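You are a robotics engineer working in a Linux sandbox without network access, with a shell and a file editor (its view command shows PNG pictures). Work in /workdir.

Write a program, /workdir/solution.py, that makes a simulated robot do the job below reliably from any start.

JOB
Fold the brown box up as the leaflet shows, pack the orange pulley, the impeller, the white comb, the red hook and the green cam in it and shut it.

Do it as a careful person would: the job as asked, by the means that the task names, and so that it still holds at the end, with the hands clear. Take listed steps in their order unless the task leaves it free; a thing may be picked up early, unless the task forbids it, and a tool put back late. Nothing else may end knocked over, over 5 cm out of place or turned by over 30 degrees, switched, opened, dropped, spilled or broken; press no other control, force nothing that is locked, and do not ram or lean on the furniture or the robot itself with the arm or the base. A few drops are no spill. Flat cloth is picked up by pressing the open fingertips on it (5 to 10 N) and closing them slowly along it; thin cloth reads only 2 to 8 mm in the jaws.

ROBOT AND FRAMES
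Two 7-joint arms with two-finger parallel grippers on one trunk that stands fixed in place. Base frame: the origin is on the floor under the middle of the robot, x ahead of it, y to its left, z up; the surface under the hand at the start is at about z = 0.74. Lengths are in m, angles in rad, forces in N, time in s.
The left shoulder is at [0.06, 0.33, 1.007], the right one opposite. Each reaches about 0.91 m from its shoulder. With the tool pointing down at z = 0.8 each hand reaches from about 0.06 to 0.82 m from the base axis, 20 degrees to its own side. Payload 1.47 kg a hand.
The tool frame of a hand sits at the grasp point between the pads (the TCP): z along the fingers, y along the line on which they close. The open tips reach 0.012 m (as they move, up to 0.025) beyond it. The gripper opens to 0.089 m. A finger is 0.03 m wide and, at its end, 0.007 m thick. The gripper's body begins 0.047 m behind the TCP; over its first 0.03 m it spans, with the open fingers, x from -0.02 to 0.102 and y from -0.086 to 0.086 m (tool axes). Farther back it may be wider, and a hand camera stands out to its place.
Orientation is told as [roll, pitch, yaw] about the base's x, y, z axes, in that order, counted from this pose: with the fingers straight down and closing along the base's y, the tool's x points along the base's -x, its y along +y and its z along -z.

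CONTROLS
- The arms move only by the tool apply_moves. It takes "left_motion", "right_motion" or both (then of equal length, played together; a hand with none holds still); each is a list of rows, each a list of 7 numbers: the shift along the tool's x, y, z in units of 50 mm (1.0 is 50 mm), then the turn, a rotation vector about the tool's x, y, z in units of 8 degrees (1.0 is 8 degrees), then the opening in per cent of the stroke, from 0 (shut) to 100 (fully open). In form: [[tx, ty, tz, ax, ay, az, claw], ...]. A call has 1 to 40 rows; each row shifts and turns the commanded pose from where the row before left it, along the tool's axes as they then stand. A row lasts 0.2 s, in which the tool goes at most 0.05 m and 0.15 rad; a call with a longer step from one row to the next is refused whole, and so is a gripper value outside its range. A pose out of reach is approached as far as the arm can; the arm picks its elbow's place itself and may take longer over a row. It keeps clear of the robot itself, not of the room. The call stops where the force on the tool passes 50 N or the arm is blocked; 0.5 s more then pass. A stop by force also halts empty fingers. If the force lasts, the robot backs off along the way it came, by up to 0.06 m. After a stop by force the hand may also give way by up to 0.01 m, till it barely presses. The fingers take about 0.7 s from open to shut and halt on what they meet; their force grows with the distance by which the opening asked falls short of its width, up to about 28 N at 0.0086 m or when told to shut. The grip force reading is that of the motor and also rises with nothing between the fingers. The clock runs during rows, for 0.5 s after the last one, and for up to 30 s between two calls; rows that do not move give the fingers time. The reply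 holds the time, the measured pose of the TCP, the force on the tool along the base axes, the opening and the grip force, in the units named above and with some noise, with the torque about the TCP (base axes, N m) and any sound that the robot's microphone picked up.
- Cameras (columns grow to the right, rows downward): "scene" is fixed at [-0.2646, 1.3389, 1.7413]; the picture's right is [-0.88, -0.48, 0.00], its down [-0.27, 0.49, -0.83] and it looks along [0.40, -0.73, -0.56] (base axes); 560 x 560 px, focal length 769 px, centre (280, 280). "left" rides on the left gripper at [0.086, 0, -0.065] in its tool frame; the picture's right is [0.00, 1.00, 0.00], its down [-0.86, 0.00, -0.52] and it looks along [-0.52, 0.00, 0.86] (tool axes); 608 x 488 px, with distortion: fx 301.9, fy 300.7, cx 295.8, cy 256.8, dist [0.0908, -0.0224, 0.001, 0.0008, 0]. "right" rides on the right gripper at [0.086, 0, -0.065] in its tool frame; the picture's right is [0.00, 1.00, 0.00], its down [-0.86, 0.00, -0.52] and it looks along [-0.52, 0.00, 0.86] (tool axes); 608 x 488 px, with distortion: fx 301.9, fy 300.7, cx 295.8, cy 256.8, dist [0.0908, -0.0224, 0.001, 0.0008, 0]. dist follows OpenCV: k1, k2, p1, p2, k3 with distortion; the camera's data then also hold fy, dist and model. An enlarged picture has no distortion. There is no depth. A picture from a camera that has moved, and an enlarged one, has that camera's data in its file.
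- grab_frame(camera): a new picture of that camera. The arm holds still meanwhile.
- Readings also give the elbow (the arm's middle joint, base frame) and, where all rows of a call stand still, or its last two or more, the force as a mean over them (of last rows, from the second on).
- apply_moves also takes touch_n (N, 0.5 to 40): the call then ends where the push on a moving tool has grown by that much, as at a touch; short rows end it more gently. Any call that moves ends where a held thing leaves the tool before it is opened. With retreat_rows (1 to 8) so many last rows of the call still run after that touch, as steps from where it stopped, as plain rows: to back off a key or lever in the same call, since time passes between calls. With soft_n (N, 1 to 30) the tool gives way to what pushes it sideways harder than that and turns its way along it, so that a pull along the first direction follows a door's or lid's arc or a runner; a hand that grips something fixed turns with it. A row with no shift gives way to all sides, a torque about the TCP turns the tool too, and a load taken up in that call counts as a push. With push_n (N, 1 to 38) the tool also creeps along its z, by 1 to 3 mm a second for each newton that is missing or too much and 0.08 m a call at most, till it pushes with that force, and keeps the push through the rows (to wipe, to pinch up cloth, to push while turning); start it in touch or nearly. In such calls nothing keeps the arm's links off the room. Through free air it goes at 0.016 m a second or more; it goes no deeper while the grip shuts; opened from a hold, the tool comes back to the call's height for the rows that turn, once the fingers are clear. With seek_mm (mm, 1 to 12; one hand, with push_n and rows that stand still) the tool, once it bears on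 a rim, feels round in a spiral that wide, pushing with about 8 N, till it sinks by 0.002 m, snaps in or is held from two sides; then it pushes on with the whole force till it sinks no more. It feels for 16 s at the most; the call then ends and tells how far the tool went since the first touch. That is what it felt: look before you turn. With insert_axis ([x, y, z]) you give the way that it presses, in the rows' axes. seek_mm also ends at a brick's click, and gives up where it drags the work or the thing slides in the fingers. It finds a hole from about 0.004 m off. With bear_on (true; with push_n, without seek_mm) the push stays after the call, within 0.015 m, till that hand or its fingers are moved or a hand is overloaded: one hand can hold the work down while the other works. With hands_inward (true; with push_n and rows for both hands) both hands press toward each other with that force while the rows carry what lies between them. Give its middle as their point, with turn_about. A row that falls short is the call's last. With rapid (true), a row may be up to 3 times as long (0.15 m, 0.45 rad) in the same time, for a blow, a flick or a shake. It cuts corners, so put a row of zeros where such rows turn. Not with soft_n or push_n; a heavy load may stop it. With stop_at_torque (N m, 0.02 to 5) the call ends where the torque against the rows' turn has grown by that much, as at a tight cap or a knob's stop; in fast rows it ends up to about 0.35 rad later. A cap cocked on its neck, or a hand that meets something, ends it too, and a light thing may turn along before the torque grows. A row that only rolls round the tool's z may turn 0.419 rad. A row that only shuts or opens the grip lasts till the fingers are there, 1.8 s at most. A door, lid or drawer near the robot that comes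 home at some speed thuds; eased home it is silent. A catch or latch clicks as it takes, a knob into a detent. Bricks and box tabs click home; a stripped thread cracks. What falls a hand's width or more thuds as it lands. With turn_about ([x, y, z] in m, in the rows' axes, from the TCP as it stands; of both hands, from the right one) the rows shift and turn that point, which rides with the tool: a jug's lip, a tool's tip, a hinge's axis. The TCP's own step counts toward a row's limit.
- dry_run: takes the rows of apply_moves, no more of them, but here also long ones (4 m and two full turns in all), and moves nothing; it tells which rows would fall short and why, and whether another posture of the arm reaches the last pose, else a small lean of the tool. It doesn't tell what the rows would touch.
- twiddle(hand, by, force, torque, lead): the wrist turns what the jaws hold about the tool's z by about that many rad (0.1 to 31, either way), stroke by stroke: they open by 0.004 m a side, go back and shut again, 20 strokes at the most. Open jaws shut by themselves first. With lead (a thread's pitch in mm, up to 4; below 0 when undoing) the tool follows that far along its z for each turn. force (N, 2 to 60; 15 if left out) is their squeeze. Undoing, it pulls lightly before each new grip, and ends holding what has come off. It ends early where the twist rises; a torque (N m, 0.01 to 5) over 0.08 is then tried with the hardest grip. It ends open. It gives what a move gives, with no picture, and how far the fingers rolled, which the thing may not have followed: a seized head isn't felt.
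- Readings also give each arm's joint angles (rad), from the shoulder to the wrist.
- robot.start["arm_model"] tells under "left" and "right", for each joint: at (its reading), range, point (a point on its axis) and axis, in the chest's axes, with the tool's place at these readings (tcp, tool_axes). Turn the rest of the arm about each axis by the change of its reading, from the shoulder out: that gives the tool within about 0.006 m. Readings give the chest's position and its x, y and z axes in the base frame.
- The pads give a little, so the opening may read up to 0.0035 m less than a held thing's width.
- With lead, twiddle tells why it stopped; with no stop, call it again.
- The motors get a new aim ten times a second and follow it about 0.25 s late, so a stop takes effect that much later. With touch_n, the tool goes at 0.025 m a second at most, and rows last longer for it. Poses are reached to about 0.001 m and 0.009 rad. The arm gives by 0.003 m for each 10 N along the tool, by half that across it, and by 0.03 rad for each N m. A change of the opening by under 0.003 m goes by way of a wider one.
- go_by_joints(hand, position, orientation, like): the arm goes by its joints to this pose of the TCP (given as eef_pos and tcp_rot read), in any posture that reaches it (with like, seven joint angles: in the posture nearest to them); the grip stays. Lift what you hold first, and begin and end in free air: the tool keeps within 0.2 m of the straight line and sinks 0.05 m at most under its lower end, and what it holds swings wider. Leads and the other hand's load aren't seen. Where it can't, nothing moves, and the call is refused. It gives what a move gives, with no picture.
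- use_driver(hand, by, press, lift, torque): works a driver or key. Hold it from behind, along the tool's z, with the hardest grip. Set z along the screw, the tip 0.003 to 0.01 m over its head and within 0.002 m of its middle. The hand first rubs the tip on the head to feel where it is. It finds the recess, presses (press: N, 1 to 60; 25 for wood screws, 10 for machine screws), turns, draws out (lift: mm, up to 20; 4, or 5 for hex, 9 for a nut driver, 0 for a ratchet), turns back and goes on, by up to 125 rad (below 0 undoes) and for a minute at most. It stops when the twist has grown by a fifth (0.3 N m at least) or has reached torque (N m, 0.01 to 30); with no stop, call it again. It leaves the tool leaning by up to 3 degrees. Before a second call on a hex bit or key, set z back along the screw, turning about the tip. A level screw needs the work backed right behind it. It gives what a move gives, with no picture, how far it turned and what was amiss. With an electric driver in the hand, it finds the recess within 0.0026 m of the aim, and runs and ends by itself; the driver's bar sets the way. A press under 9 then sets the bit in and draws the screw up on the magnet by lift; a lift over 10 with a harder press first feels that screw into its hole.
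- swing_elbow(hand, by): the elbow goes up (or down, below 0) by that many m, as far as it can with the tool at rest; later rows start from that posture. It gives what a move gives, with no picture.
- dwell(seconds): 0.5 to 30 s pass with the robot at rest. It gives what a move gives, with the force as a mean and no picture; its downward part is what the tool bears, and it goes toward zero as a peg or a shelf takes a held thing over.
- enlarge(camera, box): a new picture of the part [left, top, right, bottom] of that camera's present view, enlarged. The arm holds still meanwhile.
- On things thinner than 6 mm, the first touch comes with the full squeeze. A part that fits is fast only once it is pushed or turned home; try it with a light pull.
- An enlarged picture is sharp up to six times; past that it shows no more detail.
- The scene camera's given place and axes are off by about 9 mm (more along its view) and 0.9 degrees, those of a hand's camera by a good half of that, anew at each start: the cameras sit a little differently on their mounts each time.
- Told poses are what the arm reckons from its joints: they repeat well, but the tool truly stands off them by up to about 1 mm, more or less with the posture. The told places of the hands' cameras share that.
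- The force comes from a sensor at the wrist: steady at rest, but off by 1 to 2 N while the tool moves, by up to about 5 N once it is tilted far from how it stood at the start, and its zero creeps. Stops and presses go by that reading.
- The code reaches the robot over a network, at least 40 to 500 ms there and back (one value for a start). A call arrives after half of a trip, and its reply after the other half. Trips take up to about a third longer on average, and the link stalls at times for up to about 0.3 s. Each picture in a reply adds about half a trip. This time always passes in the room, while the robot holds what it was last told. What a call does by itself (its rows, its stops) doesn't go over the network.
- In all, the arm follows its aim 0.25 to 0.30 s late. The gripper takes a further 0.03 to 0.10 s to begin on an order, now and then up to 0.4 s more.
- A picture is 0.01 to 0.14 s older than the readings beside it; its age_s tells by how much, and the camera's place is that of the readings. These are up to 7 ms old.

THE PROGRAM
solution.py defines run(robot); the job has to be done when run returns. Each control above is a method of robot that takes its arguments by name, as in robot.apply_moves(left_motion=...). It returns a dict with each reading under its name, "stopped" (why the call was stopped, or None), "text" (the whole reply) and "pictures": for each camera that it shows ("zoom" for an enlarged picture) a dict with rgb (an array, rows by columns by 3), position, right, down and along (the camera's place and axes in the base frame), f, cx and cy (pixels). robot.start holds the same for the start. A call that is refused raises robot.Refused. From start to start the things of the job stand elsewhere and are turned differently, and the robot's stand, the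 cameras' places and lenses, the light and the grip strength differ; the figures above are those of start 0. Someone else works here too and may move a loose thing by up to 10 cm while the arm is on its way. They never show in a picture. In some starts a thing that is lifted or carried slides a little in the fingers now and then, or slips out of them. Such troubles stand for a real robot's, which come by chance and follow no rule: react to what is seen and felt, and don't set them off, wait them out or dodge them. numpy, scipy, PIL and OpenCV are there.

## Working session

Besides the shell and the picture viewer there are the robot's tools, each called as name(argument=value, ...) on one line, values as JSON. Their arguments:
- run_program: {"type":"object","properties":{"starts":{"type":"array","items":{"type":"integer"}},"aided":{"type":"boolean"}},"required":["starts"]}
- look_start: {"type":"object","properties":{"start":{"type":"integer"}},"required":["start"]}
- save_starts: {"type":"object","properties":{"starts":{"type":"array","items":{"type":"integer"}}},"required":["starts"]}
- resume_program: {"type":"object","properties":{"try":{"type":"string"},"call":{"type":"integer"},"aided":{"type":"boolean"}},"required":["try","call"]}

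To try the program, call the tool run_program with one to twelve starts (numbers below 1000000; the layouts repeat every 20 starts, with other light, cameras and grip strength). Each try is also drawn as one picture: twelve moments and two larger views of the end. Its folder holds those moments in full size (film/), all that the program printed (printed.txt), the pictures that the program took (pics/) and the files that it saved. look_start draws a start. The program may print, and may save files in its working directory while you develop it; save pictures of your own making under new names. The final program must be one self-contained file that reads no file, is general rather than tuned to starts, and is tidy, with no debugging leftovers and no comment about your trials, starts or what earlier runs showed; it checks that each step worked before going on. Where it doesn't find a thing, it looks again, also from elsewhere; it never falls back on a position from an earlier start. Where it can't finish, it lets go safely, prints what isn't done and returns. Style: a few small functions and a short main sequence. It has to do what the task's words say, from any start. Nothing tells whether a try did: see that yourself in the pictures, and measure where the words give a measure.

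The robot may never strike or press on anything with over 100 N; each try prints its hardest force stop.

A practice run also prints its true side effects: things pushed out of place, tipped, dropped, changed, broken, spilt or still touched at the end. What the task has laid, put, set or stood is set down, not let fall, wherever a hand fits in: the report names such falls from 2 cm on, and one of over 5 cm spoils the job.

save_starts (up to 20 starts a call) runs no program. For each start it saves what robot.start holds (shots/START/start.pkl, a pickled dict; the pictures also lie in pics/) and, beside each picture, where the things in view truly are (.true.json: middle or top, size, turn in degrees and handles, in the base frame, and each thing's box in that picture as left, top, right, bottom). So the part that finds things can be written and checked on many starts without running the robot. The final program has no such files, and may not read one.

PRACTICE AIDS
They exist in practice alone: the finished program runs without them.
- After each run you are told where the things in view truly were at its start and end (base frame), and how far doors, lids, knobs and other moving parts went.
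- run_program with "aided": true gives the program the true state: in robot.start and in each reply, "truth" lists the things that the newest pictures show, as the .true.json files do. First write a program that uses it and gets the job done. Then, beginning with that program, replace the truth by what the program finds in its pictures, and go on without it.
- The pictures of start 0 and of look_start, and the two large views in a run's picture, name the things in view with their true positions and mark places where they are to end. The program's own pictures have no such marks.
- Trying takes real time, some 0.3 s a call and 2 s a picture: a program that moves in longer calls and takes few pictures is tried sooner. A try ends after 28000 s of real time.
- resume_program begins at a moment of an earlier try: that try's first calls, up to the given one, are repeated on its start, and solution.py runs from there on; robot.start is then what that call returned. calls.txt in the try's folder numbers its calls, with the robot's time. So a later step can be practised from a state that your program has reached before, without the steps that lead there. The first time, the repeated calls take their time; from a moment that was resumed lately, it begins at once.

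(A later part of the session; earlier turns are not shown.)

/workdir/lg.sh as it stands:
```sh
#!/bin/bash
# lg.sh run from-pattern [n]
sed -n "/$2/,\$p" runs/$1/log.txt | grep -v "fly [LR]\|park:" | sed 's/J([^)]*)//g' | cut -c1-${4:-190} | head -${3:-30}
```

run_program(starts=[13,16,1,2,3,5,7,8], aided=true)

```text
start 13: the program ran to its end; ended at 934 s after 409 calls; force stops 0; side effects: none; picture: runs/070_start13/film.png
truly, at the start (base frame, m): brown box middle [0.464, 0.165, 0.741], turned 27.0 degrees; orange pulley middle [0.598, -0.103, 0.748], turned 83.0 degrees; brown box inside top [0.463, 0.167, 0.743], turned 27.0 degrees; impeller middle [0.382, -0.068, 0.748], turned 102.0 degrees; white comb middle [0.715, 0.048, 0.748], turned 169.0 degrees; red hook middle [0.512, -0.07, 0.748], turned -165.0 degrees; green cam middle [0.431, -0.175, 0.748], turned 177.0 degrees; yellow plug middle [0.534, -0.276, 0.745], turned -90.0 degrees; yellow plug middle [0.534, -0.324, 0.745], turned -90.0 degrees; red plug middle [0.534, -0.391, 0.745], turned -90.0 degrees; yellow lead middle [0.424, -0.3, 0.743]; brown box back wall middle [0.414, 0.261, 0.741], turned to -0.0 degrees (shut 90.0, open 0.0); red plug middle [0.534, -0.439, 0.745], turned -90.0 degrees; brown box left side middle [0.363, 0.113, 0.741], turned to -0.0 degrees (shut 90.0, open 0.0); brown box left back ear middle [0.314, 0.209, 0.741], turned to 0.0 degrees (shut 90.0, open 0.0); brown box front wall middle [0.513, 0.069, 0.741], turned to -0.0 degrees (shut 90.0, open 0.0)
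truly, at the end (base frame, m): brown box middle [0.458, 0.173, 0.741], turned 2.0 degrees; orange pulley middle [0.598, -0.103, 0.748], turned 83.0 degrees; brown box inside top [0.458, 0.175, 0.743], turned 2.0 degrees; impeller middle [0.382, -0.068, 0.748], turned 102.0 degrees; white comb middle [0.715, 0.048, 0.748], turned 169.0 degrees; red hook middle [0.512, -0.07, 0.748], turned -165.0 degrees; green cam middle [0.431, -0.175, 0.748], turned 177.0 degrees; brown box inner wall middle [0.463, 0.068, 0.8], turned to 68.5 degrees (shut 90.0, open 0.0); brown box left back ear middle [0.395, 0.251, 0.771], turned to 85.8 degrees (shut 90.0, open 0.0); brown box right back ear middle [0.515, 0.256, 0.771], turned to 85.0 degrees (shut 90.0, open 0.0); brown box wall top middle [0.463, 0.05, 0.779], turned to 28.9 degrees (shut 90.0, open 0.0); brown box left side middle [0.369, 0.169, 0.768], turned to 84.4 degrees (shut 90.0, open 0.0); brown box right side middle [0.547, 0.177, 0.768], turned to 84.4 degrees (shut 90.0, open 0.0); brown box back wall middle [0.454, 0.281, 0.742], turned to 0.0 degrees (shut 90.0, open 0.0); brown box front wall middle [0.462, 0.071, 0.759], turned to 40.5 degrees (shut 90.0, open 0.0); brown box right front ear middle [0.522, 0.094, 0.771], turned to 83.7 degrees (shut 90.0, open 0.0)
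truly, parts that move: brown box back wall turns from 90 (shut) to 0 (open) degrees: -0 at the start, -1.3 to 0.4 on the way, 0 at the end; brown box left side turns from 90 (shut) to 0 (open) degrees: -0 at the start, -0 to 145.2 on the way, 84.4 at the end; brown box left back ear turns from 90 (shut) to 0 (open) degrees: 0 at the start, -24.6 to 155.2 on the way, 85.8 at the end; brown box front wall turns from 90 (shut) to 0 (open) degrees: -0 at the start, -0 to 90.9 on the way, 40.5 at the end; brown box right side turns from 90 (shut) to 0 (open) degrees: -0 at the start, -0 to 145.4 on the way, 84.4 at the end; brown box right back ear turns from 90 (shut) to 0 (open) degrees: 0 at the start, -25 to 152.7 on the way, 85 at the end; brown box left front ear turns from 90 (shut) to 0 (open) degrees: -0 at the start, -24.7 to 155.1 on the way, 86.5 at the end; brown box wall top turns from 90 (shut) to 0 (open) degrees: -0 at the start, -0.3 to 58 on the way, 28.9 at the end
SNAG #83 the box doesn't slide into place ['fold_side:171', 'square_blank:107', 'bring:78']
CHECK FAILED 1 fold up the near side #90 (2 1 2) 7 0 
SNAG #162 the box doesn't slide into place ['fold_side:171', 'square_blank:107', 'bring:78']
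CHECK FAILED 1 fold up the near side #169 (2 1 2) 5 0 
CHECK FAILED 5 fold and lock the front wall #293 (2 1 1) 4 0 fw40 iw68 lbe86 lfe87 ls84 rbe85 rs84 wt29
CHECK FAILED 5 fold and lock the front wall #333 (2 2 1) 3 0 fw40 iw66 lbe86 ls84 rbe85 rfe84 rs84 wt27
CHECK FAILED 5 fold and lock the front wall #371 (1 2 1) 3 0 fw41 iw67 lbe86 ls84 rbe85 rfe84 rs84 wt28
CHECK FAILED 5 fold and lock the front wall #409 (1 1 1) 2 0 fw40 iw68 lbe86 ls84 rbe85 rfe84 rs84 wt29
FAILED

start 16: the program ran to its end; ended at 1192 s after 470 calls; force stops 1, the hardest at 51 N; side effects: none; picture: runs/070_start16/film.png
truly, at the start (base frame, m): brown box middle [0.469, 0.123, 0.741], turned 17.0 degrees; orange pulley middle [0.507, -0.147, 0.748], turned -121.0 degrees; brown box inside top [0.468, 0.124, 0.743], turned 17.0 degrees; impeller middle [0.589, -0.108, 0.748], turned -148.0 degrees; white comb middle [0.763, -0.142, 0.748], turned -146.0 degrees; red hook middle [0.693, -0.047, 0.748], turned 158.0 degrees; green cam middle [0.727, 0.042, 0.748], turned 86.0 degrees; yellow plug middle [0.584, -0.274, 0.745], turned -90.0 degrees; red plug middle [0.584, -0.341, 0.745], turned -90.0 degrees; yellow plug middle [0.584, -0.226, 0.745], turned -90.0 degrees; red plug middle [0.584, -0.389, 0.745], turned -90.0 degrees; yellow lead middle [0.474, -0.25, 0.743]; red lead middle [0.475, -0.365, 0.743]; brown box back wall middle [0.437, 0.226, 0.741], turned to -0.0 degrees (shut 90.0, open 0.0); brown box left back ear middle [0.329, 0.192, 0.741], turned to 0.0 degrees (shut 90.0, open 0.0); brown box lid middle [0.406, 0.324, 0.741], turned to -0.0 degrees (shut 90.0, open 0.0)
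truly, at the end (base frame, m): brown box back wall middle [0.471, 0.171, 0.768], turned to 88.4 degrees (shut 90.0, open 0.0); brown box wall top middle [0.448, 0.012, 0.795], turned to 80.9 degrees (shut 90.0, open 0.0); brown box lid middle [0.46, 0.096, 0.791], turned to 94.0 degrees (shut 90.0, open 0.0); brown box front wall middle [0.448, 0.008, 0.768], turned to 89.5 degrees (shut 90.0, open 0.0); brown box inner wall middle [0.449, 0.015, 0.769], turned to 98.3 degrees (shut 90.0, open 0.0); brown box left lid wing middle [0.38, 0.105, 0.771], turned to 94.0 degrees (shut 90.0, open 0.0); brown box right lid wing middle [0.539, 0.082, 0.771], turned to 96.9 degrees (shut 90.0, open 0.0); brown box left side middle [0.374, 0.102, 0.768], turned to 89.6 degrees (shut 90.0, open 0.0); brown box right side middle [0.545, 0.077, 0.768], turned to 89.6 degrees (shut 90.0, open 0.0); yellow lead middle [0.474, -0.25, 0.743]; yellow plug middle [0.584, -0.226, 0.745], turned -90.0 degrees; yellow plug middle [0.584, -0.274, 0.745], turned -90.0 degrees; red lead middle [0.475, -0.365, 0.743]; red plug middle [0.584, -0.341, 0.745], turned -90.0 degrees; red plug middle [0.584, -0.389, 0.745], turned -90.0 degrees; box leaflet middle [0.878, 0.262, 0.873], turned -87.0 degrees
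truly, parts that move: brown box back wall turns from 90 (shut) to 0 (open) degrees: -0 at the start, -1.1 to 90.8 on the way, 88.4 at the end; brown box left back ear turns from 90 (shut) to 0 (open) degrees: 0 at the start, -22.9 to 154.1 on the way, 89.5 at the end; brown box lid turns from 90 (shut) to 0 (open) degrees: -0 at the start, -0.6 to 94 on the way, 94 at the end; brown box left front ear turns from 90 (shut) to 0 (open) degrees: -0 at the start, -22.9 to 152 on the way, 89.6 at the end; brown box left lid wing turns from 90 (shut) to 0 (open) degrees: 0 at the start, 0 to 161.9 on the way, 94 at the end; brown box inner wall turns from 90 (shut) to 0 (open) degrees: -0 at the start, -0 to 106.6 on the way, 98.3 at the end; brown box left side turns from 90 (shut) to 0 (open) degrees: -0 at the start, -0 to 144.6 on the way, 89.6 at the end; brown box right back ear turns from 90 (shut) to 0 (open) degrees: 0 at the start, -25.9 to 152.3 on the way, 89.5 at the end
CHECK FAILED 5 fold and lock the front wall #139 (-0 0 1) 2 0 fw51 iw45 lbe86 ls84 rbe85 rfe85 rs85 wt55
#169[476.9] fold_front:247 R(-47.9 -74.3 55.1) e(0 0 0) F(-14 -12 44) J(54 31 -8 100 5 50 41) stopped in row 18 (right hand): the force on the tool passed its limit at 51 N (the readings are from after the stop); the commanded pose is now the measured one
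SNAG #169 a move was cut short ['fold_front:247']
CHECK FAILED 5 fold and lock the front wall #176 (-1 1 1) 1 0 fw52 iw45 lbe86 lfe85 ls84 rbe85 rs85 wt55
CHECK FAILED 5 fold and lock the front wall #215 (-0 1 1) 1 0 fw52 iw50 lbe86 lfe85 ls84 rbe85 rs85 wt55
DONE

start 1: the program ran to its end; ended at 456 s after 172 calls; force stops 1, the hardest at 50 N; side effects: none; picture: runs/070_start1/film.png
truly, at the start (base frame, m): brown box middle [0.345, 0.199, 0.741], turned 8.0 degrees; orange pulley middle [0.404, -0.043, 0.748], turned -136.0 degrees; brown box inside top [0.345, 0.201, 0.743], turned 8.0 degrees; impeller middle [0.588, -0.104, 0.748], turned -6.0 degrees; red hook middle [0.35, -0.123, 0.748], turned 75.0 degrees; green cam middle [0.511, -0.055, 0.748], turned 49.0 degrees; brown box right back ear middle [0.442, 0.322, 0.741], turned to 0.0 degrees (shut 90.0, open 0.0); brown box right side middle [0.457, 0.215, 0.741], turned to -0.0 degrees (shut 90.0, open 0.0); box leaflet middle [0.746, 0.146, 0.873], turned -96.0 degrees; brown box right lid wing middle [0.416, 0.426, 0.741], turned to 0.0 degrees (shut 90.0, open 0.0); wiring chart middle [0.749, -0.48, 0.873], turned -90.0 degrees; brown box right front ear middle [0.472, 0.109, 0.741], turned to -0.0 degrees (shut 90.0, open 0.0); brown box back wall middle [0.33, 0.306, 0.741], turned to -0.0 degrees (shut 90.0, open 0.0); brown box lid middle [0.315, 0.408, 0.741], turned to 0.0 degrees (shut 90.0, open 0.0); red lead middle [0.325, -0.365, 0.743]; brown box front wall middle [0.36, 0.092, 0.741], turned to -0.0 degrees (shut 90.0, open 0.0)
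truly, at the end (base frame, m): brown box middle [0.373, 0.138, 0.791], turned 0.0 degrees; brown box inside top [0.373, 0.141, 0.792], turned 0.0 degrees; impeller middle [0.588, -0.104, 0.748], turned -6.0 degrees; white comb middle [0.282, -0.175, 0.748], turned -176.0 degrees; brown box lid middle [0.372, 0.333, 0.742], turned to -0.0 degrees (shut 90.0, open 0.0); brown box right lid wing middle [0.475, 0.337, 0.742], turned to 0.3 degrees (shut 90.0, open 0.0); brown box lid flap middle [0.372, 0.431, 0.742], turned to 0.2 degrees (shut 90.0, open 0.0); brown box left lid wing middle [0.27, 0.335, 0.742], turned to 0.1 degrees (shut 90.0, open 0.0); brown box right back ear middle [0.431, 0.22, 0.763], turned to 84.4 degrees (shut 90.0, open 0.0); brown box back wall middle [0.373, 0.23, 0.741], turned to 37.8 degrees (shut 90.0, open 0.0); brown box left back ear middle [0.315, 0.218, 0.764], turned to 86.8 degrees (shut 90.0, open 0.0); brown box left side middle [0.286, 0.154, 0.813], turned to 88.7 degrees (shut 90.0, open 0.0); brown box right side middle [0.46, 0.155, 0.813], turned to 88.7 degrees (shut 90.0, open 0.0); brown box wall top middle [0.374, 0.109, 0.882], turned to 79.7 degrees (shut 90.0, open 0.0); brown box front wall middle [0.374, 0.09, 0.863], turned to 89.6 degrees (shut 90.0, open 0.0); box leaflet middle [0.746, 0.146, 0.873], turned -96.0 degrees
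truly, parts that move: brown box right back ear turns from 90 (shut) to 0 (open) degrees: 0 at the start, -23.9 to 151.9 on the way, 84.4 at the end; brown box right side turns from 90 (shut) to 0 (open) degrees: -0 at the start, -0 to 145 on the way, 88.7 at the end; brown box right lid wing turns from 90 (shut) to 0 (open) degrees: 0 at the start, 0 to 0.3 on the way, 0.3 at the end; brown box right front ear turns from 90 (shut) to 0 (open) degrees: -0 at the start, -23.9 to 150.7 on the way, 89.7 at the end; brown box back wall turns from 90 (shut) to 0 (open) degrees: -0 at the start, -1 to 91.1 on the way, 37.8 at the end; brown box lid turns from 90 (shut) to 0 (open) degrees: 0 at the start, -0.2 to 1.1 on the way, -0 at the end; brown box front wall turns from 90 (shut) to 0 (open) degrees: -0 at the start, -0 to 90.9 on the way, 89.6 at the end; brown box inner wall turns from 90 (shut) to 0 (open) degrees: -0 at the start, -0 to 108.6 on the way, 99.4 at the end
#167[445.6] press_edge:134 R(-141.7 217.1 93.4) e(0 0 0) F(-0 0 0) J(58 38 20 91 -11 35 -100) right hand out of reach, approached as far as the arm can: row 8 (row 8: the arm would meet the other arm; short by 0.017 m and 0.017 rad)
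SNAG #167 a move was cut short ['fold_wing:285', 'fold_edgewise:166', 'fold_panel:153', 'lift_edge:145', 'press_edge:134']
#168[447.6] let_go:23 L(43.7 228.8 2.2) e(0 0 0) F(-1 -1 1) w7.5 J(-22 9 7 146 39 39 -49) stopped in row 1 (left hand): the force on the tool passed its limit at 50 N (the readings are from after the stop); the commanded pose is now the measured one
#169[449.9] let_go:23 R(-141.4 217.4 119.7) e(0 0 0) F(0 -0 0) w9.9 J(58 36 21 90 -10 38 -100) right hand out of reach, approached as far as the arm can: row 5 (row 5: the arm would meet the other arm; short by 0.005 m and 0.0 rad)
#170[451.6] park:7 L(44.1 228.5 35.5) e(0 0 0) F(-0 0 0) w7.3 J(-17 3 1 146 36 44 -45) R(-141.2 216.8 129.4) e(0 0 0) F(-0 0 0) w6.5 J(57 35 21 90 -10 39 -101) stopped in row 2 (left hand): the arm was blocked (arm near the other arm); the commanded pose is now the measured one
SNAG #170 a move was cut short ['achieve:482', 'checked:70', 'wing_stands:289', 'look:28', 'park:7']
#172[455.9] let_go:23 R(-141.2 216.9 129.0) e(0 0 0) F(-0 0 -0) w16.1 J(57 35 21 90 -10 39 -101) right hand out of reach, approached as far as the arm can: row 3 (row 3: the arm would meet the other arm; short by 0.01 m and 0.0 rad)
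FAILED

start 2: the program ran to its end; ended at 829 s after 385 calls; force stops 2, the hardest at 50 N; side effects: none; picture: runs/070_start2/film.png
truly, at the start (base frame, m): brown box middle [0.393, 0.109, 0.741], turned -2.0 degrees; orange pulley middle [0.243, -0.071, 0.748], turned 82.0 degrees; brown box inside top [0.393, 0.111, 0.743], turned -2.0 degrees; impeller middle [0.341, -0.149, 0.748], turned -36.0 degrees; white comb middle [0.573, -0.081, 0.748], turned 126.0 degrees; red hook middle [0.26, -0.201, 0.748], turned 37.0 degrees; green cam middle [0.546, -0.144, 0.748], turned -4.0 degrees; brown box right side middle [0.506, 0.106, 0.741], turned to -0.0 degrees (shut 90.0, open 0.0); brown box right front ear middle [0.503, -0.001, 0.741], turned to -0.0 degrees (shut 90.0, open 0.0); brown box front wall middle [0.39, 0.001, 0.741], turned to -0.0 degrees (shut 90.0, open 0.0); brown box right back ear middle [0.509, 0.214, 0.741], turned to 0.0 degrees (shut 90.0, open 0.0); brown box back wall middle [0.396, 0.218, 0.741], turned to -0.0 degrees (shut 90.0, open 0.0); brown box wall top middle [0.389, -0.029, 0.741], turned to -0.0 degrees (shut 90.0, open 0.0); brown box inner wall middle [0.388, -0.058, 0.741], turned to -0.0 degrees (shut 90.0, open 0.0); brown box left side middle [0.28, 0.113, 0.741], turned to -0.0 degrees (shut 90.0, open 0.0); brown box left front ear middle [0.277, 0.005, 0.741], turned to -0.0 degrees (shut 90.0, open 0.0)
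truly, at the end (base frame, m): brown box back wall middle [0.377, 0.135, 0.768], turned to 88.4 degrees (shut 90.0, open 0.0); brown box wall top middle [0.376, -0.026, 0.795], turned to 81.7 degrees (shut 90.0, open 0.0); brown box lid middle [0.376, 0.059, 0.792], turned to 93.5 degrees (shut 90.0, open 0.0); brown box front wall middle [0.376, -0.029, 0.768], turned to 89.5 degrees (shut 90.0, open 0.0); brown box inner wall middle [0.376, -0.022, 0.769], turned to 97.5 degrees (shut 90.0, open 0.0); brown box left lid wing middle [0.296, 0.057, 0.771], turned to 95.5 degrees (shut 90.0, open 0.0); brown box right lid wing middle [0.457, 0.055, 0.771], turned to 92.7 degrees (shut 90.0, open 0.0); yellow plug middle [0.434, -0.276, 0.745], turned -90.0 degrees; brown box left side middle [0.29, 0.053, 0.768], turned to 89.5 degrees (shut 90.0, open 0.0); brown box right side middle [0.463, 0.052, 0.768], turned to 89.5 degrees (shut 90.0, open 0.0); yellow lead middle [0.324, -0.3, 0.743]; yellow plug middle [0.434, -0.324, 0.745], turned -90.0 degrees; red plug middle [0.434, -0.391, 0.745], turned -90.0 degrees; red lead middle [0.325, -0.415, 0.743]; box leaflet middle [0.751, 0.136, 0.873], turned -84.0 degrees
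truly, parts that move: brown box right side turns from 90 (shut) to 0 (open) degrees: -0 at the start, -0 to 145.4 on the way, 89.5 at the end; brown box right front ear turns from 90 (shut) to 0 (open) degrees: -0 at the start, -25 to 152.2 on the way, 89.6 at the end; brown box front wall turns from 90 (shut) to 0 (open) degrees: -0 at the start, -0 to 91 on the way, 89.5 at the end; brown box right back ear turns from 90 (shut) to 0 (open) degrees: 0 at the start, -25 to 153.8 on the way, 89.5 at the end; brown box back wall turns from 90 (shut) to 0 (open) degrees: -0 at the start, -1.1 to 91.1 on the way, 88.4 at the end; brown box wall top turns from 90 (shut) to 0 (open) degrees: -0 at the start, -0.1 to 96.2 on the way, 81.7 at the end; brown box inner wall turns from 90 (shut) to 0 (open) degrees: -0 at the start, -0 to 109.2 on the way, 97.5 at the end; brown box left side turns from 90 (shut) to 0 (open) degrees: -0 at the start, -0 to 146.2 on the way, 89.5 at the end
#21[42.6] drag_blank:93 L(65.9 -10.4 4.2) e(0 0 0) F(0 -0 2) J(7 11 12 144 32 23 -13) R(11.6 -220.8 4.9) e(0 0 0) F(-1 -4 7) J(37 12 3 143 35 18 8) stopped in row 4 (right hand): the force on the tool passed its limit at 50 N (the readings are from after the stop); the commanded pose is now the measured one
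SNAG #21 a move was cut short ['fold_side:171', 'square_blank:107', 'bring:75', 'drag_blank:93']
CHECK FAILED 1 fold up the near side #28 (0 1 2) -1 0 
#37[72.8] drag_blank:93 L(54.0 35.5 4.0) e(0 0 0) F(0 -1 1) J(2 8 11 148 35 25 -20) R(2.9 -173.7 4.2) e(0 0 0) F(0 0 1) J(41 16 4 139 32 18 15) stopped in row 8 (right hand): the force on the tool passed its limit at 50 N (the readings are from after the stop); the commanded pose is now the measured one
SNAG #37 a move was cut short ['fold_side:171', 'square_blank:107', 'bring:75', 'drag_blank:93']
CHECK FAILED 1 fold up the near side #44 (-0 1 2) 0 0 
DONE

start 3: the program ran to its end; ended at 168 s after 87 calls; force stops 4, the hardest at 50 N; side effects: none; picture: runs/070_start3/film.png
truly, at the start (base frame, m): brown box middle [0.453, 0.187, 0.741], turned -35.0 degrees; orange pulley middle [0.31, -0.036, 0.748], turned 169.0 degrees; brown box inside top [0.454, 0.189, 0.743], turned -35.0 degrees; impeller middle [0.592, -0.048, 0.748], turned -154.0 degrees; white comb middle [0.404, -0.088, 0.748], turned -32.0 degrees; red hook middle [0.522, -0.156, 0.748], turned -174.0 degrees; green cam middle [0.616, 0.067, 0.748], turned 45.0 degrees; yellow plug middle [0.484, -0.226, 0.745], turned -90.0 degrees; yellow lead middle [0.374, -0.25, 0.743]; yellow plug middle [0.484, -0.274, 0.745], turned -90.0 degrees; brown box left side middle [0.36, 0.251, 0.741], turned to -0.0 degrees (shut 90.0, open 0.0); brown box left back ear middle [0.421, 0.34, 0.741], turned to 0.0 degrees (shut 90.0, open 0.0); brown box right front ear middle [0.485, 0.035, 0.741], turned to -0.0 degrees (shut 90.0, open 0.0); brown box back wall middle [0.514, 0.276, 0.741], turned to -0.0 degrees (shut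 90.0, open 0.0); brown box left front ear middle [0.299, 0.163, 0.741], turned to -0.0 degrees (shut 90.0, open 0.0); brown box front wall middle [0.391, 0.098, 0.741], turned to -0.0 degrees (shut 90.0, open 0.0)
truly, at the end (base frame, m): brown box middle [0.413, 0.191, 0.742], turned -7.0 degrees; orange pulley middle [0.31, -0.036, 0.748], turned 169.0 degrees; brown box inside top [0.413, 0.193, 0.743], turned -7.0 degrees; impeller middle [0.592, -0.048, 0.748], turned -154.0 degrees; white comb middle [0.404, -0.088, 0.748], turned -32.0 degrees; red hook middle [0.522, -0.156, 0.748], turned -174.0 degrees; green cam middle [0.616, 0.067, 0.748], turned 45.0 degrees; brown box back wall middle [0.425, 0.299, 0.741], turned to 0.0 degrees (shut 90.0, open 0.0); brown box inner wall middle [0.394, 0.025, 0.741], turned to 0.0 degrees (shut 90.0, open 0.0); brown box wall top middle [0.397, 0.054, 0.742], turned to -0.0 degrees (shut 90.0, open 0.0); brown box left back ear middle [0.313, 0.311, 0.742], turned to 0.2 degrees (shut 90.0, open 0.0); brown box left side middle [0.3, 0.204, 0.742], turned to 0.2 degrees (shut 90.0, open 0.0); brown box front wall middle [0.4, 0.084, 0.742], turned to -0.0 degrees (shut 90.0, open 0.0); brown box right back ear middle [0.537, 0.285, 0.742], turned to 0.1 degrees (shut 90.0, open 0.0); brown box right side middle [0.525, 0.178, 0.742], turned to 0.2 degrees (shut 90.0, open 0.0); brown box lid middle [0.437, 0.401, 0.741], turned to 0.0 degrees (shut 90.0, open 0.0)
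truly, parts that move: brown box left side turns from 90 (shut) to 0 (open) degrees: -0 at the start, -0 to 0.2 on the way, 0.2 at the end; brown box left back ear turns from 90 (shut) to 0 (open) degrees: 0 at the start, 0 to 0.2 on the way, 0.2 at the end; brown box right front ear turns from 90 (shut) to 0 (open) degrees: -0 at the start, -0 to -0 on the way, 0 at the end; brown box back wall turns from 90 (shut) to 0 (open) degrees: -0 at the start, -0 to -0 on the way, 0 at the end; brown box left front ear turns from 90 (shut) to 0 (open) degrees: -0 at the start, -0 to -0 on the way, 0 at the end; brown box front wall turns from 90 (shut) to 0 (open) degrees: -0 at the start, -0 to -0 on the way, -0 at the end; brown box wall top turns from 90 (shut) to 0 (open) degrees: -0 at the start, -0.2 to -0 on the way, -0 at the end; brown box inner wall turns from 90 (shut) to 0 (open) degrees: -0 at the start, -0 to 0.2 on the way, 0 at the end
#21[42.7] drag_blank:93 L(99.3 9.2 4.4) e(0 0 0) F(-0 0 0) J(-12 21 21 129 12 35 -23) R(-45.9 -149.5 4.6) e(0 0 0) F(-1 -1 2) J(33 18 14 139 7 10 61) stopped in row 6 (right hand): the force on the tool passed its limit at 50 N (the readings are from after the stop); the commanded pose is now the measured one
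SNAG #21 a move was cut short ['fold_side:171', 'square_blank:107', 'bring:75', 'drag_blank:93']
CHECK FAILED 1 fold up the near side #28 (-1 0 1) -30 0 
#50[97.2] drag_blank:93 L(76.4 35.3 4.3) e(0 0 0) F(-0 0 1) J(-4 15 12 137 25 30 -23) R(-21.3 -156.1 4.5) e(0 0 0) F(-0 -0 2) J(36 19 10 135 21 15 34) stopped in row 4 (right hand): the force on the tool passed its limit at 50 N (the readings are from after the stop); the commanded pose is now the measured one
SNAG #50 a move was cut short ['fold_side:171', 'square_blank:107', 'bring:75', 'drag_blank:93']
CHECK FAILED 1 fold up the near side #57 (-0 -0 1) -13 0 
#65[126.2] drag_blank:93 L(55.8 43.7 4.4) e(0 0 0) F(0 0 0) J(-3 11 12 144 30 26 -18) R(-3.0 -164.5 4.5) e(0 0 0) F(-0 0 1) J(33 20 10 132 24 20 19) stopped in row 4 (right hand): the force on the tool passed its limit at 50 N (the readings are from after the stop); the commanded pose is now the measured one
SNAG #65 a move was cut short ['fold_side:171', 'square_blank:107', 'bring:75', 'drag_blank:93']
CHECK FAILED 1 fold up the near side #72 (-1 0 2) -8 0 
#80[154.9] drag_blank:93 L(64.0 41.9 4.3) e(0 0 0) F(0 0 1) J(-3 13 12 140 27 28 -21) R(-10.4 -160.6 4.7) e(0 0 0) F(-1 0 2) J(38 19 7 134 27 18 23) stopped in row 4 (right hand): the force on the tool passed its limit at 50 N (the readings are from after the stop); the commanded pose is now the measured one
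SNAG #80 a move was cut short ['fold_side:171', 'square_blank:107', 'bring:75', 'drag_blank:93']
CHECK FAILED 1 fold up the near side #87 (-1 -0 2) -7 0 
FAILED

start 5: the program ran to its end; ended at 150 s after 74 calls; force stops 4, the hardest at 50 N; side effects: none; picture: runs/070_start5/film.png
truly, at the start (base frame, m): brown box middle [0.384, 0.047, 0.741], turned 15.0 degrees; orange pulley middle [0.296, -0.266, 0.748], turned 58.0 degrees; brown box inside top [0.383, 0.049, 0.743], turned 15.0 degrees; impeller middle [0.511, -0.22, 0.748], turned -35.0 degrees; white comb middle [0.424, -0.206, 0.748], turned -9.0 degrees; red hook middle [0.627, -0.237, 0.748], turned 1.0 degrees; green cam middle [0.597, -0.088, 0.748], turned 41.0 degrees; red plug middle [0.483, -0.441, 0.745], turned -90.0 degrees; brown box right side middle [0.493, 0.076, 0.741], turned to -0.0 degrees (shut 90.0, open 0.0); red plug middle [0.483, -0.489, 0.745], turned -90.0 degrees; yellow plug middle [0.483, -0.374, 0.745], turned -90.0 degrees; yellow plug middle [0.483, -0.326, 0.745], turned -90.0 degrees; brown box right front ear middle [0.521, -0.028, 0.741], turned to -0.0 degrees (shut 90.0, open 0.0); brown box right back ear middle [0.465, 0.18, 0.741], turned to 0.0 degrees (shut 90.0, open 0.0); brown box front wall middle [0.412, -0.057, 0.741], turned to -0.0 degrees (shut 90.0, open 0.0); red lead middle [0.374, -0.465, 0.743]
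truly, at the end (base frame, m): brown box middle [0.406, 0.136, 0.741], turned 5.0 degrees; orange pulley middle [0.296, -0.266, 0.748], turned 58.0 degrees; brown box inside top [0.406, 0.138, 0.743], turned 5.0 degrees; impeller middle [0.511, -0.22, 0.748], turned -35.0 degrees; white comb middle [0.424, -0.206, 0.748], turned -9.0 degrees; red hook middle [0.627, -0.237, 0.748], turned 1.0 degrees; green cam middle [0.597, -0.088, 0.748], turned 41.0 degrees; brown box back wall middle [0.396, 0.244, 0.741], turned to 0.0 degrees (shut 90.0, open 0.0); brown box inner wall middle [0.42, -0.031, 0.742], turned to 0.1 degrees (shut 90.0, open 0.0); brown box wall top middle [0.418, -0.001, 0.742], turned to -0.1 degrees (shut 90.0, open 0.0); brown box front wall middle [0.415, 0.028, 0.742], turned to 0.0 degrees (shut 90.0, open 0.0); brown box right back ear middle [0.509, 0.253, 0.742], turned to 0.2 degrees (shut 90.0, open 0.0); brown box lid middle [0.387, 0.347, 0.741], turned to -0.0 degrees (shut 90.0, open 0.0); brown box left back ear middle [0.284, 0.234, 0.742], turned to 0.2 degrees (shut 90.0, open 0.0); brown box left front ear middle [0.302, 0.019, 0.742], turned to -0.0 degrees (shut 90.0, open 0.0); brown box right lid wing middle [0.489, 0.359, 0.742], turned to 0.0 degrees (shut 90.0, open 0.0)
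truly, parts that move: brown box right side turns from 90 (shut) to 0 (open) degrees: -0 at the start, -0 to 0.3 on the way, 0.3 at the end; brown box right front ear turns from 90 (shut) to 0 (open) degrees: -0 at the start, -0 to -0 on the way, -0 at the end; brown box right back ear turns from 90 (shut) to 0 (open) degrees: 0 at the start, 0 to 0.2 on the way, 0.2 at the end; brown box front wall turns from 90 (shut) to 0 (open) degrees: -0 at the start, -0 to -0 on the way, 0 at the end; brown box back wall turns from 90 (shut) to 0 (open) degrees: -0 at the start, -0 to -0 on the way, 0 at the end; brown box wall top turns from 90 (shut) to 0 (open) degrees: -0 at the start, -0.1 to -0 on the way, -0.1 at the end; brown box inner wall turns from 90 (shut) to 0 (open) degrees: -0 at the start, -0 to 0.1 on the way, 0.1 at the end; brown box left side turns from 90 (shut) to 0 (open) degrees: -0 at the start, -0 to 0.3 on the way, 0.3 at the end
#21[49.1] drag_blank:93 L(22.5 -68.0 5.0) e(0 0 0) F(-1 -1 3) J(19 11 11 146 37 16 8) R(36.1 -282.2 4.7) e(0 0 0) F(-2 -1 4) w14.1 J(26 13 1 139 32 27 -14) stopped in row 3 (right hand): the force on the tool passed its limit at 50 N (the readings are from after the stop); the commanded pose is now the measured one
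SNAG #21 a move was cut short ['fold_side:171', 'square_blank:107', 'bring:75', 'drag_blank:93']
CHECK FAILED 1 fold up the near side #28 (2 2 2) 14 0 
#36[78.4] drag_blank:93 L(24.7 -62.0 4.7) e(0 0 0) F(0 -1 1) J(17 11 12 146 37 16 6) R(34.8 -277.7 4.3) e(0 0 0) F(-1 0 2) J(27 14 1 139 33 27 -14) stopped in row 4 (right hand): the force on the tool passed its limit at 50 N (the readings are from after the stop); the commanded pose is now the measured one
SNAG #36 a move was cut short ['fold_side:171', 'square_blank:107', 'bring:75', 'drag_blank:93']
CHECK FAILED 1 fold up the near side #43 (3 1 2) 13 0 
#52[108.3] drag_blank:93 L(32.9 -35.8 4.8) e(0 0 0) F(-0 -1 1) J(13 11 11 145 35 19 -1) R(26.4 -252.2 4.2) e(0 0 0) F(-0 -0 2) J(28 14 4 139 31 25 -5) stopped in row 5 (right hand): the force on the tool passed its limit at 50 N (the readings are from after the stop); the commanded pose is now the measured one
SNAG #52 a move was cut short ['fold_side:171', 'square_blank:107', 'bring:75', 'drag_blank:93']
CHECK FAILED 1 fold up the near side #59 (2 1 2) 11 0 
#67[138.1] drag_blank:93 L(44.3 13.0 4.3) e(0 0 0) F(-1 0 2) J(6 11 9 143 32 25 -12) R(13.1 -201.5 4.1) e(0 0 0) F(-0 -1 3) J(35 17 4 136 32 21 7) stopped in row 10 (right hand): the force on the tool passed its limit at 50 N (the readings are from after the stop); the commanded pose is now the measured one
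SNAG #67 a move was cut short ['fold_side:171', 'square_blank:107', 'bring:75', 'drag_blank:93']
CHECK FAILED 1 fold up the near side #74 (2 1 1) 5 0 
FAILED

start 7: the program ran to its end; ended at 879 s after 400 calls; force stops 3, the hardest at 50 N; side effects: none; picture: runs/070_start7/film.png
truly, at the start (base frame, m): brown box middle [0.488, 0.058, 0.741], turned -26.0 degrees; orange pulley middle [0.452, -0.194, 0.748], turned -76.0 degrees; brown box inside top [0.489, 0.059, 0.743], turned -26.0 degrees; impeller middle [0.594, -0.224, 0.748], turned -89.0 degrees; white comb middle [0.693, -0.187, 0.748], turned 117.0 degrees; red hook middle [0.614, -0.134, 0.748], turned 87.0 degrees; green cam middle [0.673, -0.047, 0.748], turned 143.0 degrees; yellow plug middle [0.534, -0.326, 0.745], turned -90.0 degrees; yellow plug middle [0.534, -0.374, 0.745], turned -90.0 degrees; yellow lead middle [0.424, -0.35, 0.743]; red plug middle [0.534, -0.441, 0.745], turned -90.0 degrees; red lead middle [0.425, -0.465, 0.743]; red plug middle [0.534, -0.489, 0.745], turned -90.0 degrees; brown box left side middle [0.387, 0.108, 0.741], turned to -0.0 degrees (shut 90.0, open 0.0); brown box left front ear middle [0.339, 0.011, 0.741], turned to -0.0 degrees (shut 90.0, open 0.0); brown box left back ear middle [0.434, 0.204, 0.741], turned to 0.0 degrees (shut 90.0, open 0.0)
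truly, at the end (base frame, m): brown box back wall middle [0.453, 0.135, 0.768], turned to 89.3 degrees (shut 90.0, open 0.0); brown box wall top middle [0.452, -0.025, 0.795], turned to 81.9 degrees (shut 90.0, open 0.0); brown box lid middle [0.453, 0.059, 0.791], turned to 93.0 degrees (shut 90.0, open 0.0); brown box front wall middle [0.452, -0.029, 0.768], turned to 89.5 degrees (shut 90.0, open 0.0); brown box inner wall middle [0.452, -0.022, 0.769], turned to 97.3 degrees (shut 90.0, open 0.0); brown box right lid wing middle [0.532, 0.056, 0.771], turned to 96.4 degrees (shut 90.0, open 0.0); brown box left lid wing middle [0.372, 0.056, 0.771], turned to 94.1 degrees (shut 90.0, open 0.0); brown box right side middle [0.539, 0.053, 0.768], turned to 89.5 degrees (shut 90.0, open 0.0); brown box left side middle [0.366, 0.053, 0.768], turned to 89.5 degrees (shut 90.0, open 0.0); yellow plug middle [0.534, -0.326, 0.745], turned -90.0 degrees; yellow lead middle [0.424, -0.35, 0.743]; yellow plug middle [0.534, -0.374, 0.745], turned -90.0 degrees; red plug middle [0.534, -0.441, 0.745], turned -90.0 degrees; red plug middle [0.534, -0.489, 0.745], turned -90.0 degrees; box leaflet middle [0.852, 0.081, 0.873], turned -87.0 degrees
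truly, parts that move: brown box left side turns from 90 (shut) to 0 (open) degrees: -0 at the start, -0 to 145.5 on the way, 89.5 at the end; brown box left front ear turns from 90 (shut) to 0 (open) degrees: -0 at the start, -25.5 to 151.7 on the way, 89.6 at the end; brown box left back ear turns from 90 (shut) to 0 (open) degrees: 0 at the start, -25.4 to 153.4 on the way, 89.6 at the end; brown box inner wall turns from 90 (shut) to 0 (open) degrees: -0 at the start, -0 to 110.2 on the way, 97.3 at the end; brown box wall top turns from 90 (shut) to 0 (open) degrees: -0 at the start, -0.2 to 96.5 on the way, 81.9 at the end; brown box front wall turns from 90 (shut) to 0 (open) degrees: -0 at the start, -0 to 90.9 on the way, 89.5 at the end; brown box right front ear turns from 90 (shut) to 0 (open) degrees: -0 at the start, -27.9 to 152.2 on the way, 89.6 at the end; brown box back wall turns from 90 (shut) to 0 (open) degrees: -0 at the start, -1.1 to 91.1 on the way, 89.3 at the end
#21[45.7] drag_blank:93 L(64.0 1.1 4.7) e(0 0 0) F(-1 -1 2) J(-12 22 24 130 15 28 -6) R(-17.4 -196.9 4.0) e(0 0 0) F(-1 -0 4) J(33 21 3 129 28 22 13) stopped in row 17 (right hand): the force on the tool passed its limit at 50 N (the readings are from after the stop); the commanded pose is now the measured one
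SNAG #21 a move was cut short ['fold_side:171', 'square_blank:107', 'bring:75', 'drag_blank:93']
CHECK FAILED 1 fold up the near side #28 (-1 0 2) -10 0 
#36[74.0] drag_blank:93 L(72.1 4.9 4.7) e(0 0 0) F(-0 -1 1) J(-4 22 16 127 18 30 -11) R(-6.3 -196.9 4.4) e(0 0 0) F(-1 0 2) J(30 21 6 130 24 21 19) stopped in row 5 (right hand): the force on the tool passed its limit at 50 N (the readings are from after the stop); the commanded pose is now the measured one
SNAG #36 a move was cut short ['fold_side:171', 'square_blank:107', 'bring:75', 'drag_blank:93']
CHECK FAILED 1 fold up the near side #43 (-1 1 1) -7 0 
#51[101.4] drag_blank:93 L(63.0 26.7 4.7) e(0 0 0) F(-2 1 3) J(-6 20 16 130 20 29 -11) R(-1.6 -180.4 4.3) e(0 0 0) F(-1 0 4) J(31 23 6 127 24 23 17) stopped in row 7 (right hand): the force on the tool passed its limit at 50 N (the readings are from after the stop); the commanded pose is now the measured one
SNAG #51 a move was cut short ['fold_side:171', 'square_blank:107', 'bring:75', 'drag_blank:93']
CHECK FAILED 1 fold up the near side #58 (-1 0 2) -3 0 
DONE

start 8: the program ran to its end; ended at 861 s after 385 calls; force stops 1, the hardest at 50 N; side effects: none; picture: runs/070_start8/film.png
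truly, at the start (base frame, m): brown box middle [0.545, 0.174, 0.741], turned 1.0 degrees; orange pulley middle [0.432, -0.076, 0.748], turned -133.0 degrees; brown box inside top [0.545, 0.176, 0.743], turned 1.0 degrees; impeller middle [0.681, -0.095, 0.748], turned -97.0 degrees; white comb middle [0.361, -0.205, 0.748], turned 150.0 degrees; red hook middle [0.504, -0.142, 0.748], turned -132.0 degrees; green cam middle [0.59, -0.121, 0.748], turned 25.0 degrees; yellow plug middle [0.533, -0.276, 0.745], turned -90.0 degrees; brown box left side middle [0.432, 0.172, 0.741], turned to -0.0 degrees (shut 90.0, open 0.0); brown box left back ear middle [0.43, 0.279, 0.741], turned to 0.0 degrees (shut 90.0, open 0.0); yellow plug middle [0.533, -0.324, 0.745], turned -90.0 degrees; yellow lead middle [0.424, -0.3, 0.743]; brown box left front ear middle [0.434, 0.064, 0.741], turned to -0.0 degrees (shut 90.0, open 0.0); brown box back wall middle [0.543, 0.282, 0.741], turned to -0.0 degrees (shut 90.0, open 0.0); brown box front wall middle [0.547, 0.066, 0.741], turned to -0.0 degrees (shut 90.0, open 0.0); red plug middle [0.533, -0.391, 0.745], turned -90.0 degrees
truly, at the end (base frame, m): brown box back wall middle [0.428, 0.197, 0.768], turned to 88.9 degrees (shut 90.0, open 0.0); brown box wall top middle [0.423, 0.037, 0.795], turned to 81.9 degrees (shut 90.0, open 0.0); brown box lid middle [0.426, 0.121, 0.791], turned to 93.6 degrees (shut 90.0, open 0.0); brown box front wall middle [0.423, 0.033, 0.768], turned to 89.5 degrees (shut 90.0, open 0.0); brown box inner wall middle [0.423, 0.04, 0.769], turned to 97.2 degrees (shut 90.0, open 0.0); brown box left lid wing middle [0.345, 0.121, 0.771], turned to 94.4 degrees (shut 90.0, open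 0.0); brown box right lid wing middle [0.506, 0.116, 0.771], turned to 93.3 degrees (shut 90.0, open 0.0); brown box left side middle [0.339, 0.118, 0.768], turned to 89.6 degrees (shut 90.0, open 0.0); brown box right side middle [0.512, 0.113, 0.768], turned to 89.6 degrees (shut 90.0, open 0.0); yellow lead middle [0.424, -0.3, 0.743]; yellow plug middle [0.533, -0.276, 0.745], turned -90.0 degrees; yellow plug middle [0.533, -0.324, 0.745], turned -90.0 degrees; red plug middle [0.533, -0.391, 0.745], turned -90.0 degrees; red lead middle [0.424, -0.415, 0.743]; red plug middle [0.533, -0.439, 0.745], turned -90.0 degrees
truly, parts that move: brown box left side turns from 90 (shut) to 0 (open) degrees: -0 at the start, -0 to 145.4 on the way, 89.6 at the end; brown box left back ear turns from 90 (shut) to 0 (open) degrees: 0 at the start, -25.1 to 153.2 on the way, 89.5 at the end; brown box left front ear turns from 90 (shut) to 0 (open) degrees: -0 at the start, -25.2 to 151.8 on the way, 89.6 at the end; brown box back wall turns from 90 (shut) to 0 (open) degrees: -0 at the start, -1.1 to 90.7 on the way, 88.9 at the end; brown box front wall turns from 90 (shut) to 0 (open) degrees: -0 at the start, -0 to 91.1 on the way, 89.5 at the end; brown box wall top turns from 90 (shut) to 0 (open) degrees: -0 at the start, -0.1 to 97.4 on the way, 81.9 at the end; brown box left lid wing turns from 90 (shut) to 0 (open) degrees: 0 at the start, 0 to 163.9 on the way, 94.4 at the end; brown box inner wall turns from 90 (shut) to 0 (open) degrees: -0 at the start, -0 to 108.3 on the way, 97.2 at the end
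#21[41.9] drag_blank:93 L(81.8 42.7 3.7) e(0 0 0) F(-1 1 2) J(-6 22 13 127 20 31 -11) R(33.4 -172.9 4.1) e(0 0 0) F(-1 -1 3) J(30 28 7 119 20 26 17) stopped in row 10 (right hand): the force on the tool passed its limit at 50 N (the readings are from after the stop); the commanded pose is now the measured one
SNAG #21 a move was cut short ['fold_side:171', 'square_blank:107', 'bring:75', 'drag_blank:93']
CHECK FAILED 1 fold up the near side #28 (-1 0 2) 0 0 
SNAG #333 the green cam doesn't get down into the box ['set_down:409']
DONE
```

```bash
cd /workdir; ./lg.sh 070_start13 "STEP 1 " 60 170 | grep "drag_blank:93\|FIT\|:115"; echo;  ./lg.sh 070_start5 "STEP 1 " 12 170;  ./lg.sh 070_start8 "STEP 1 " 8 170; grep -h "FIT #13 " runs/070_start{13,5,8}/log.txt
```

```text
#18[37.6] hold_down:115 L(50.2 45.4 3.2) e(2 -1 4) F(1 1 7) 
#20[41.9] hold_down:115 R(0.2 -165.1 3.3) e(2 0 6) F(-1 -0 8) 
#21[45.0] drag_blank:93 L(48.1 47.8 3.1) e(-0 2 4) F(-3 1 10)  R(3.0 -165.0 4.0) e(5 0 6) F(5 -2 8) 
   FIT #27 1.00 [463.3 167.9  15.6]  | true (2 1 2) 16 0 
#32[64.5] hold_down:115 L(50.2 44.9 3.4) e(2 -1 4) F(-0 -1 6) 
#34[68.8] hold_down:115 R(-1.0 -164.5 3.6) e(1 1 6) F(-0 -0 7) 
#35[71.0] drag_blank:93 L(48.5 46.4 3.4) e(0 1 4) F(-4 1 9)  R(2.7 -165.8 3.4) e(4 -0 5) F(4 -1 7) 
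   FIT #41 1.00 [463.5 170.1  11.7]  | true (2 2 2) 12 0 
#46[92.0] hold_down:115 L(50.3 45.6 3.4) e(2 0 4) F(0 0 7) 
#48[96.2] hold_down:115 R(-0.1 -165.6 3.4) e(2 0 5) F(-2 -0 9) 
#49[98.5] drag_blank:93 L(48.6 46.2 3.4) e(0 1 4) F(-2 1 9)  R(2.7 -166.0 3.5) e(4 -0 6) F(4 -0 7) 
   FIT #55 1.00 [460.8 172.4   9. ]  | true (1 1 2) 9 0 
#60[117.6] hold_down:115 L(50.0 45.3 3.4) e(2 -0 4) F(0 1 7) 
#62[121.9] hold_down:115 R(0.0 -165.2 3.4) e(2 1 5) F(-0 0 8) 
#63[123.3] drag_blank:93 L(47.9 46.0 3.3) e(-0 0 4) F(-3 -0 9)  R(3.6 -165.3 3.5) e(5 0 5) F(4 0 6) 
   FIT #69 1.00 [460.  173.2   7.9]  | true (1 2 2) 8 0 
#74[141.8] hold_down:115 L(50.4 46.1 3.2) e(2 1 4) F(-1 0 7) 
#76[146.1] hold_down:115 R(-0.3 -164.3 3.4) e(2 2 5) F(-1 -0 7) 
#77[147.6] drag_blank:93 L(49.1 46.8 3.3) e(1 1 4) F(-2 1 8)  R(2.1 -165.2 3.6) e(4 1 5) F(4 -1 6) 
   FIT #83 1.00 [458.7 174.5   6.6]  | true (2 1 2) 7 0 
   FIT #90 1.00 [458.7 174.5   6.6] side--3 ear--1 ear-+2 | true (2 1 2) 7 0 
#95[176.4] hold_down:115 L(50.2 45.8 3.3) e(2 0 4) F(-1 0 7) 
#97[180.7] hold_down:115 R(1.2 -165.3 3.4) e(3 1 5) F(-0 0 7) 
#98[182.4] drag_blank:93 L(48.3 46.1 3.4) e(-0 1 4) F(-3 -0 9)  R(3.7 -166.3 3.7) e(5 -0 6) F(3 -0 6) 
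   FIT #104 1.00 [458.4 174.8   6.1]  | true (2 1 2) 6 0 
#109[200.7] hold_down:115 L(50.4 45.8 3.6) e(2 0 5) F(1 1 6) 
#112[206.0] hold_down:115 R(0.6 -164.9 3.3) e(2 1 5) F(-2 -1 9) 

STEP 1 #13 t25 fold up the near side
#17[41.7] hold_down:112 L(49.8 44.5 13.7) e(-0 -0 -0) F(-0 1 0) 
#18[43.5] hold_down:115 L(50.2 44.5 3.7) e(2 -1 4) F(-1 -0 9) 
#19[46.1] hold_down:112 R(-0.2 -166.3 14.1) e(-0 -1 0) F(0 -0 0) 
#20[48.0] hold_down:115 R(0.3 -165.5 3.5) e(2 -0 4) F(-1 -1 10) 
#21[49.1] drag_blank:93 L(22.5 -68.0 5.0) e(0 0 0) F(-1 -1 3)  R(36.1 -282.2 4.7) e(0 0 0) F(-2 -1 4) w14.1  stopped in row 3 (right hand): the force on the tool passed i
SNAG #21 a move was cut short ['fold_side:171', 'square_blank:107', 'bring:75', 'drag_blank:93']
#22[51.5] let_go:23 L(23.1 -67.0 74.1) e(1 1 -0) F(0 -0 0) w10.1 
#23[54.7] let_go:23 R(35.3 -282.6 73.3) e(-1 -0 -2) F(-0 -0 -0) w10.5 
#27[62.4] look:30 L(-0.8 54.1 207.6) e(-1 -0 -1) F(-0 -0 0) 
   FIT #28 1.00 [386.5  51.9  14. ] side-64 ear---10 ear-+-4 | true (2 2 2) 14 0 
CHECK FAILED 1 fold up the near side #28 (2 2 2) 14 0 
STEP 1 #13 t19 fold up the near side
#17[33.3] hold_down:112 L(49.6 44.1 14.2) e(-0 -1 0) F(-0 0 -0) 
#18[35.1] hold_down:115 L(49.3 45.4 3.0) e(1 -0 5) F(0 -1 7) 
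#19[37.6] hold_down:112 R(0.4 -164.8 14.4) e(0 0 0) F(-0 0 1) 
#20[39.4] hold_down:115 R(-0.4 -165.1 3.2) e(1 1 6) F(-1 -0 8) 
#21[41.9] drag_blank:93 L(81.8 42.7 3.7) e(0 0 0) F(-1 1 2)  R(33.4 -172.9 4.1) e(0 0 0) F(-1 -1 3)  stopped in row 10 (right hand): the force on the tool passed its limi
SNAG #21 a move was cut short ['fold_side:171', 'square_blank:107', 'bring:75', 'drag_blank:93']
#22[44.4] let_go:23 L(82.1 42.1 72.7) e(0 -0 -0) F(-0 0 -0) w9.9 
   FIT #13 1.00 [463.1 164.1  27.3]  | true (1 0 1) 27 0 
   FIT #13 1.00 [384.4  46.3  15.1]  | true (-0 1 1) 15 0 
   FIT #13 1.00 [545.7 173.2   1. ]  | true (-1 1 1) 1 0 
```

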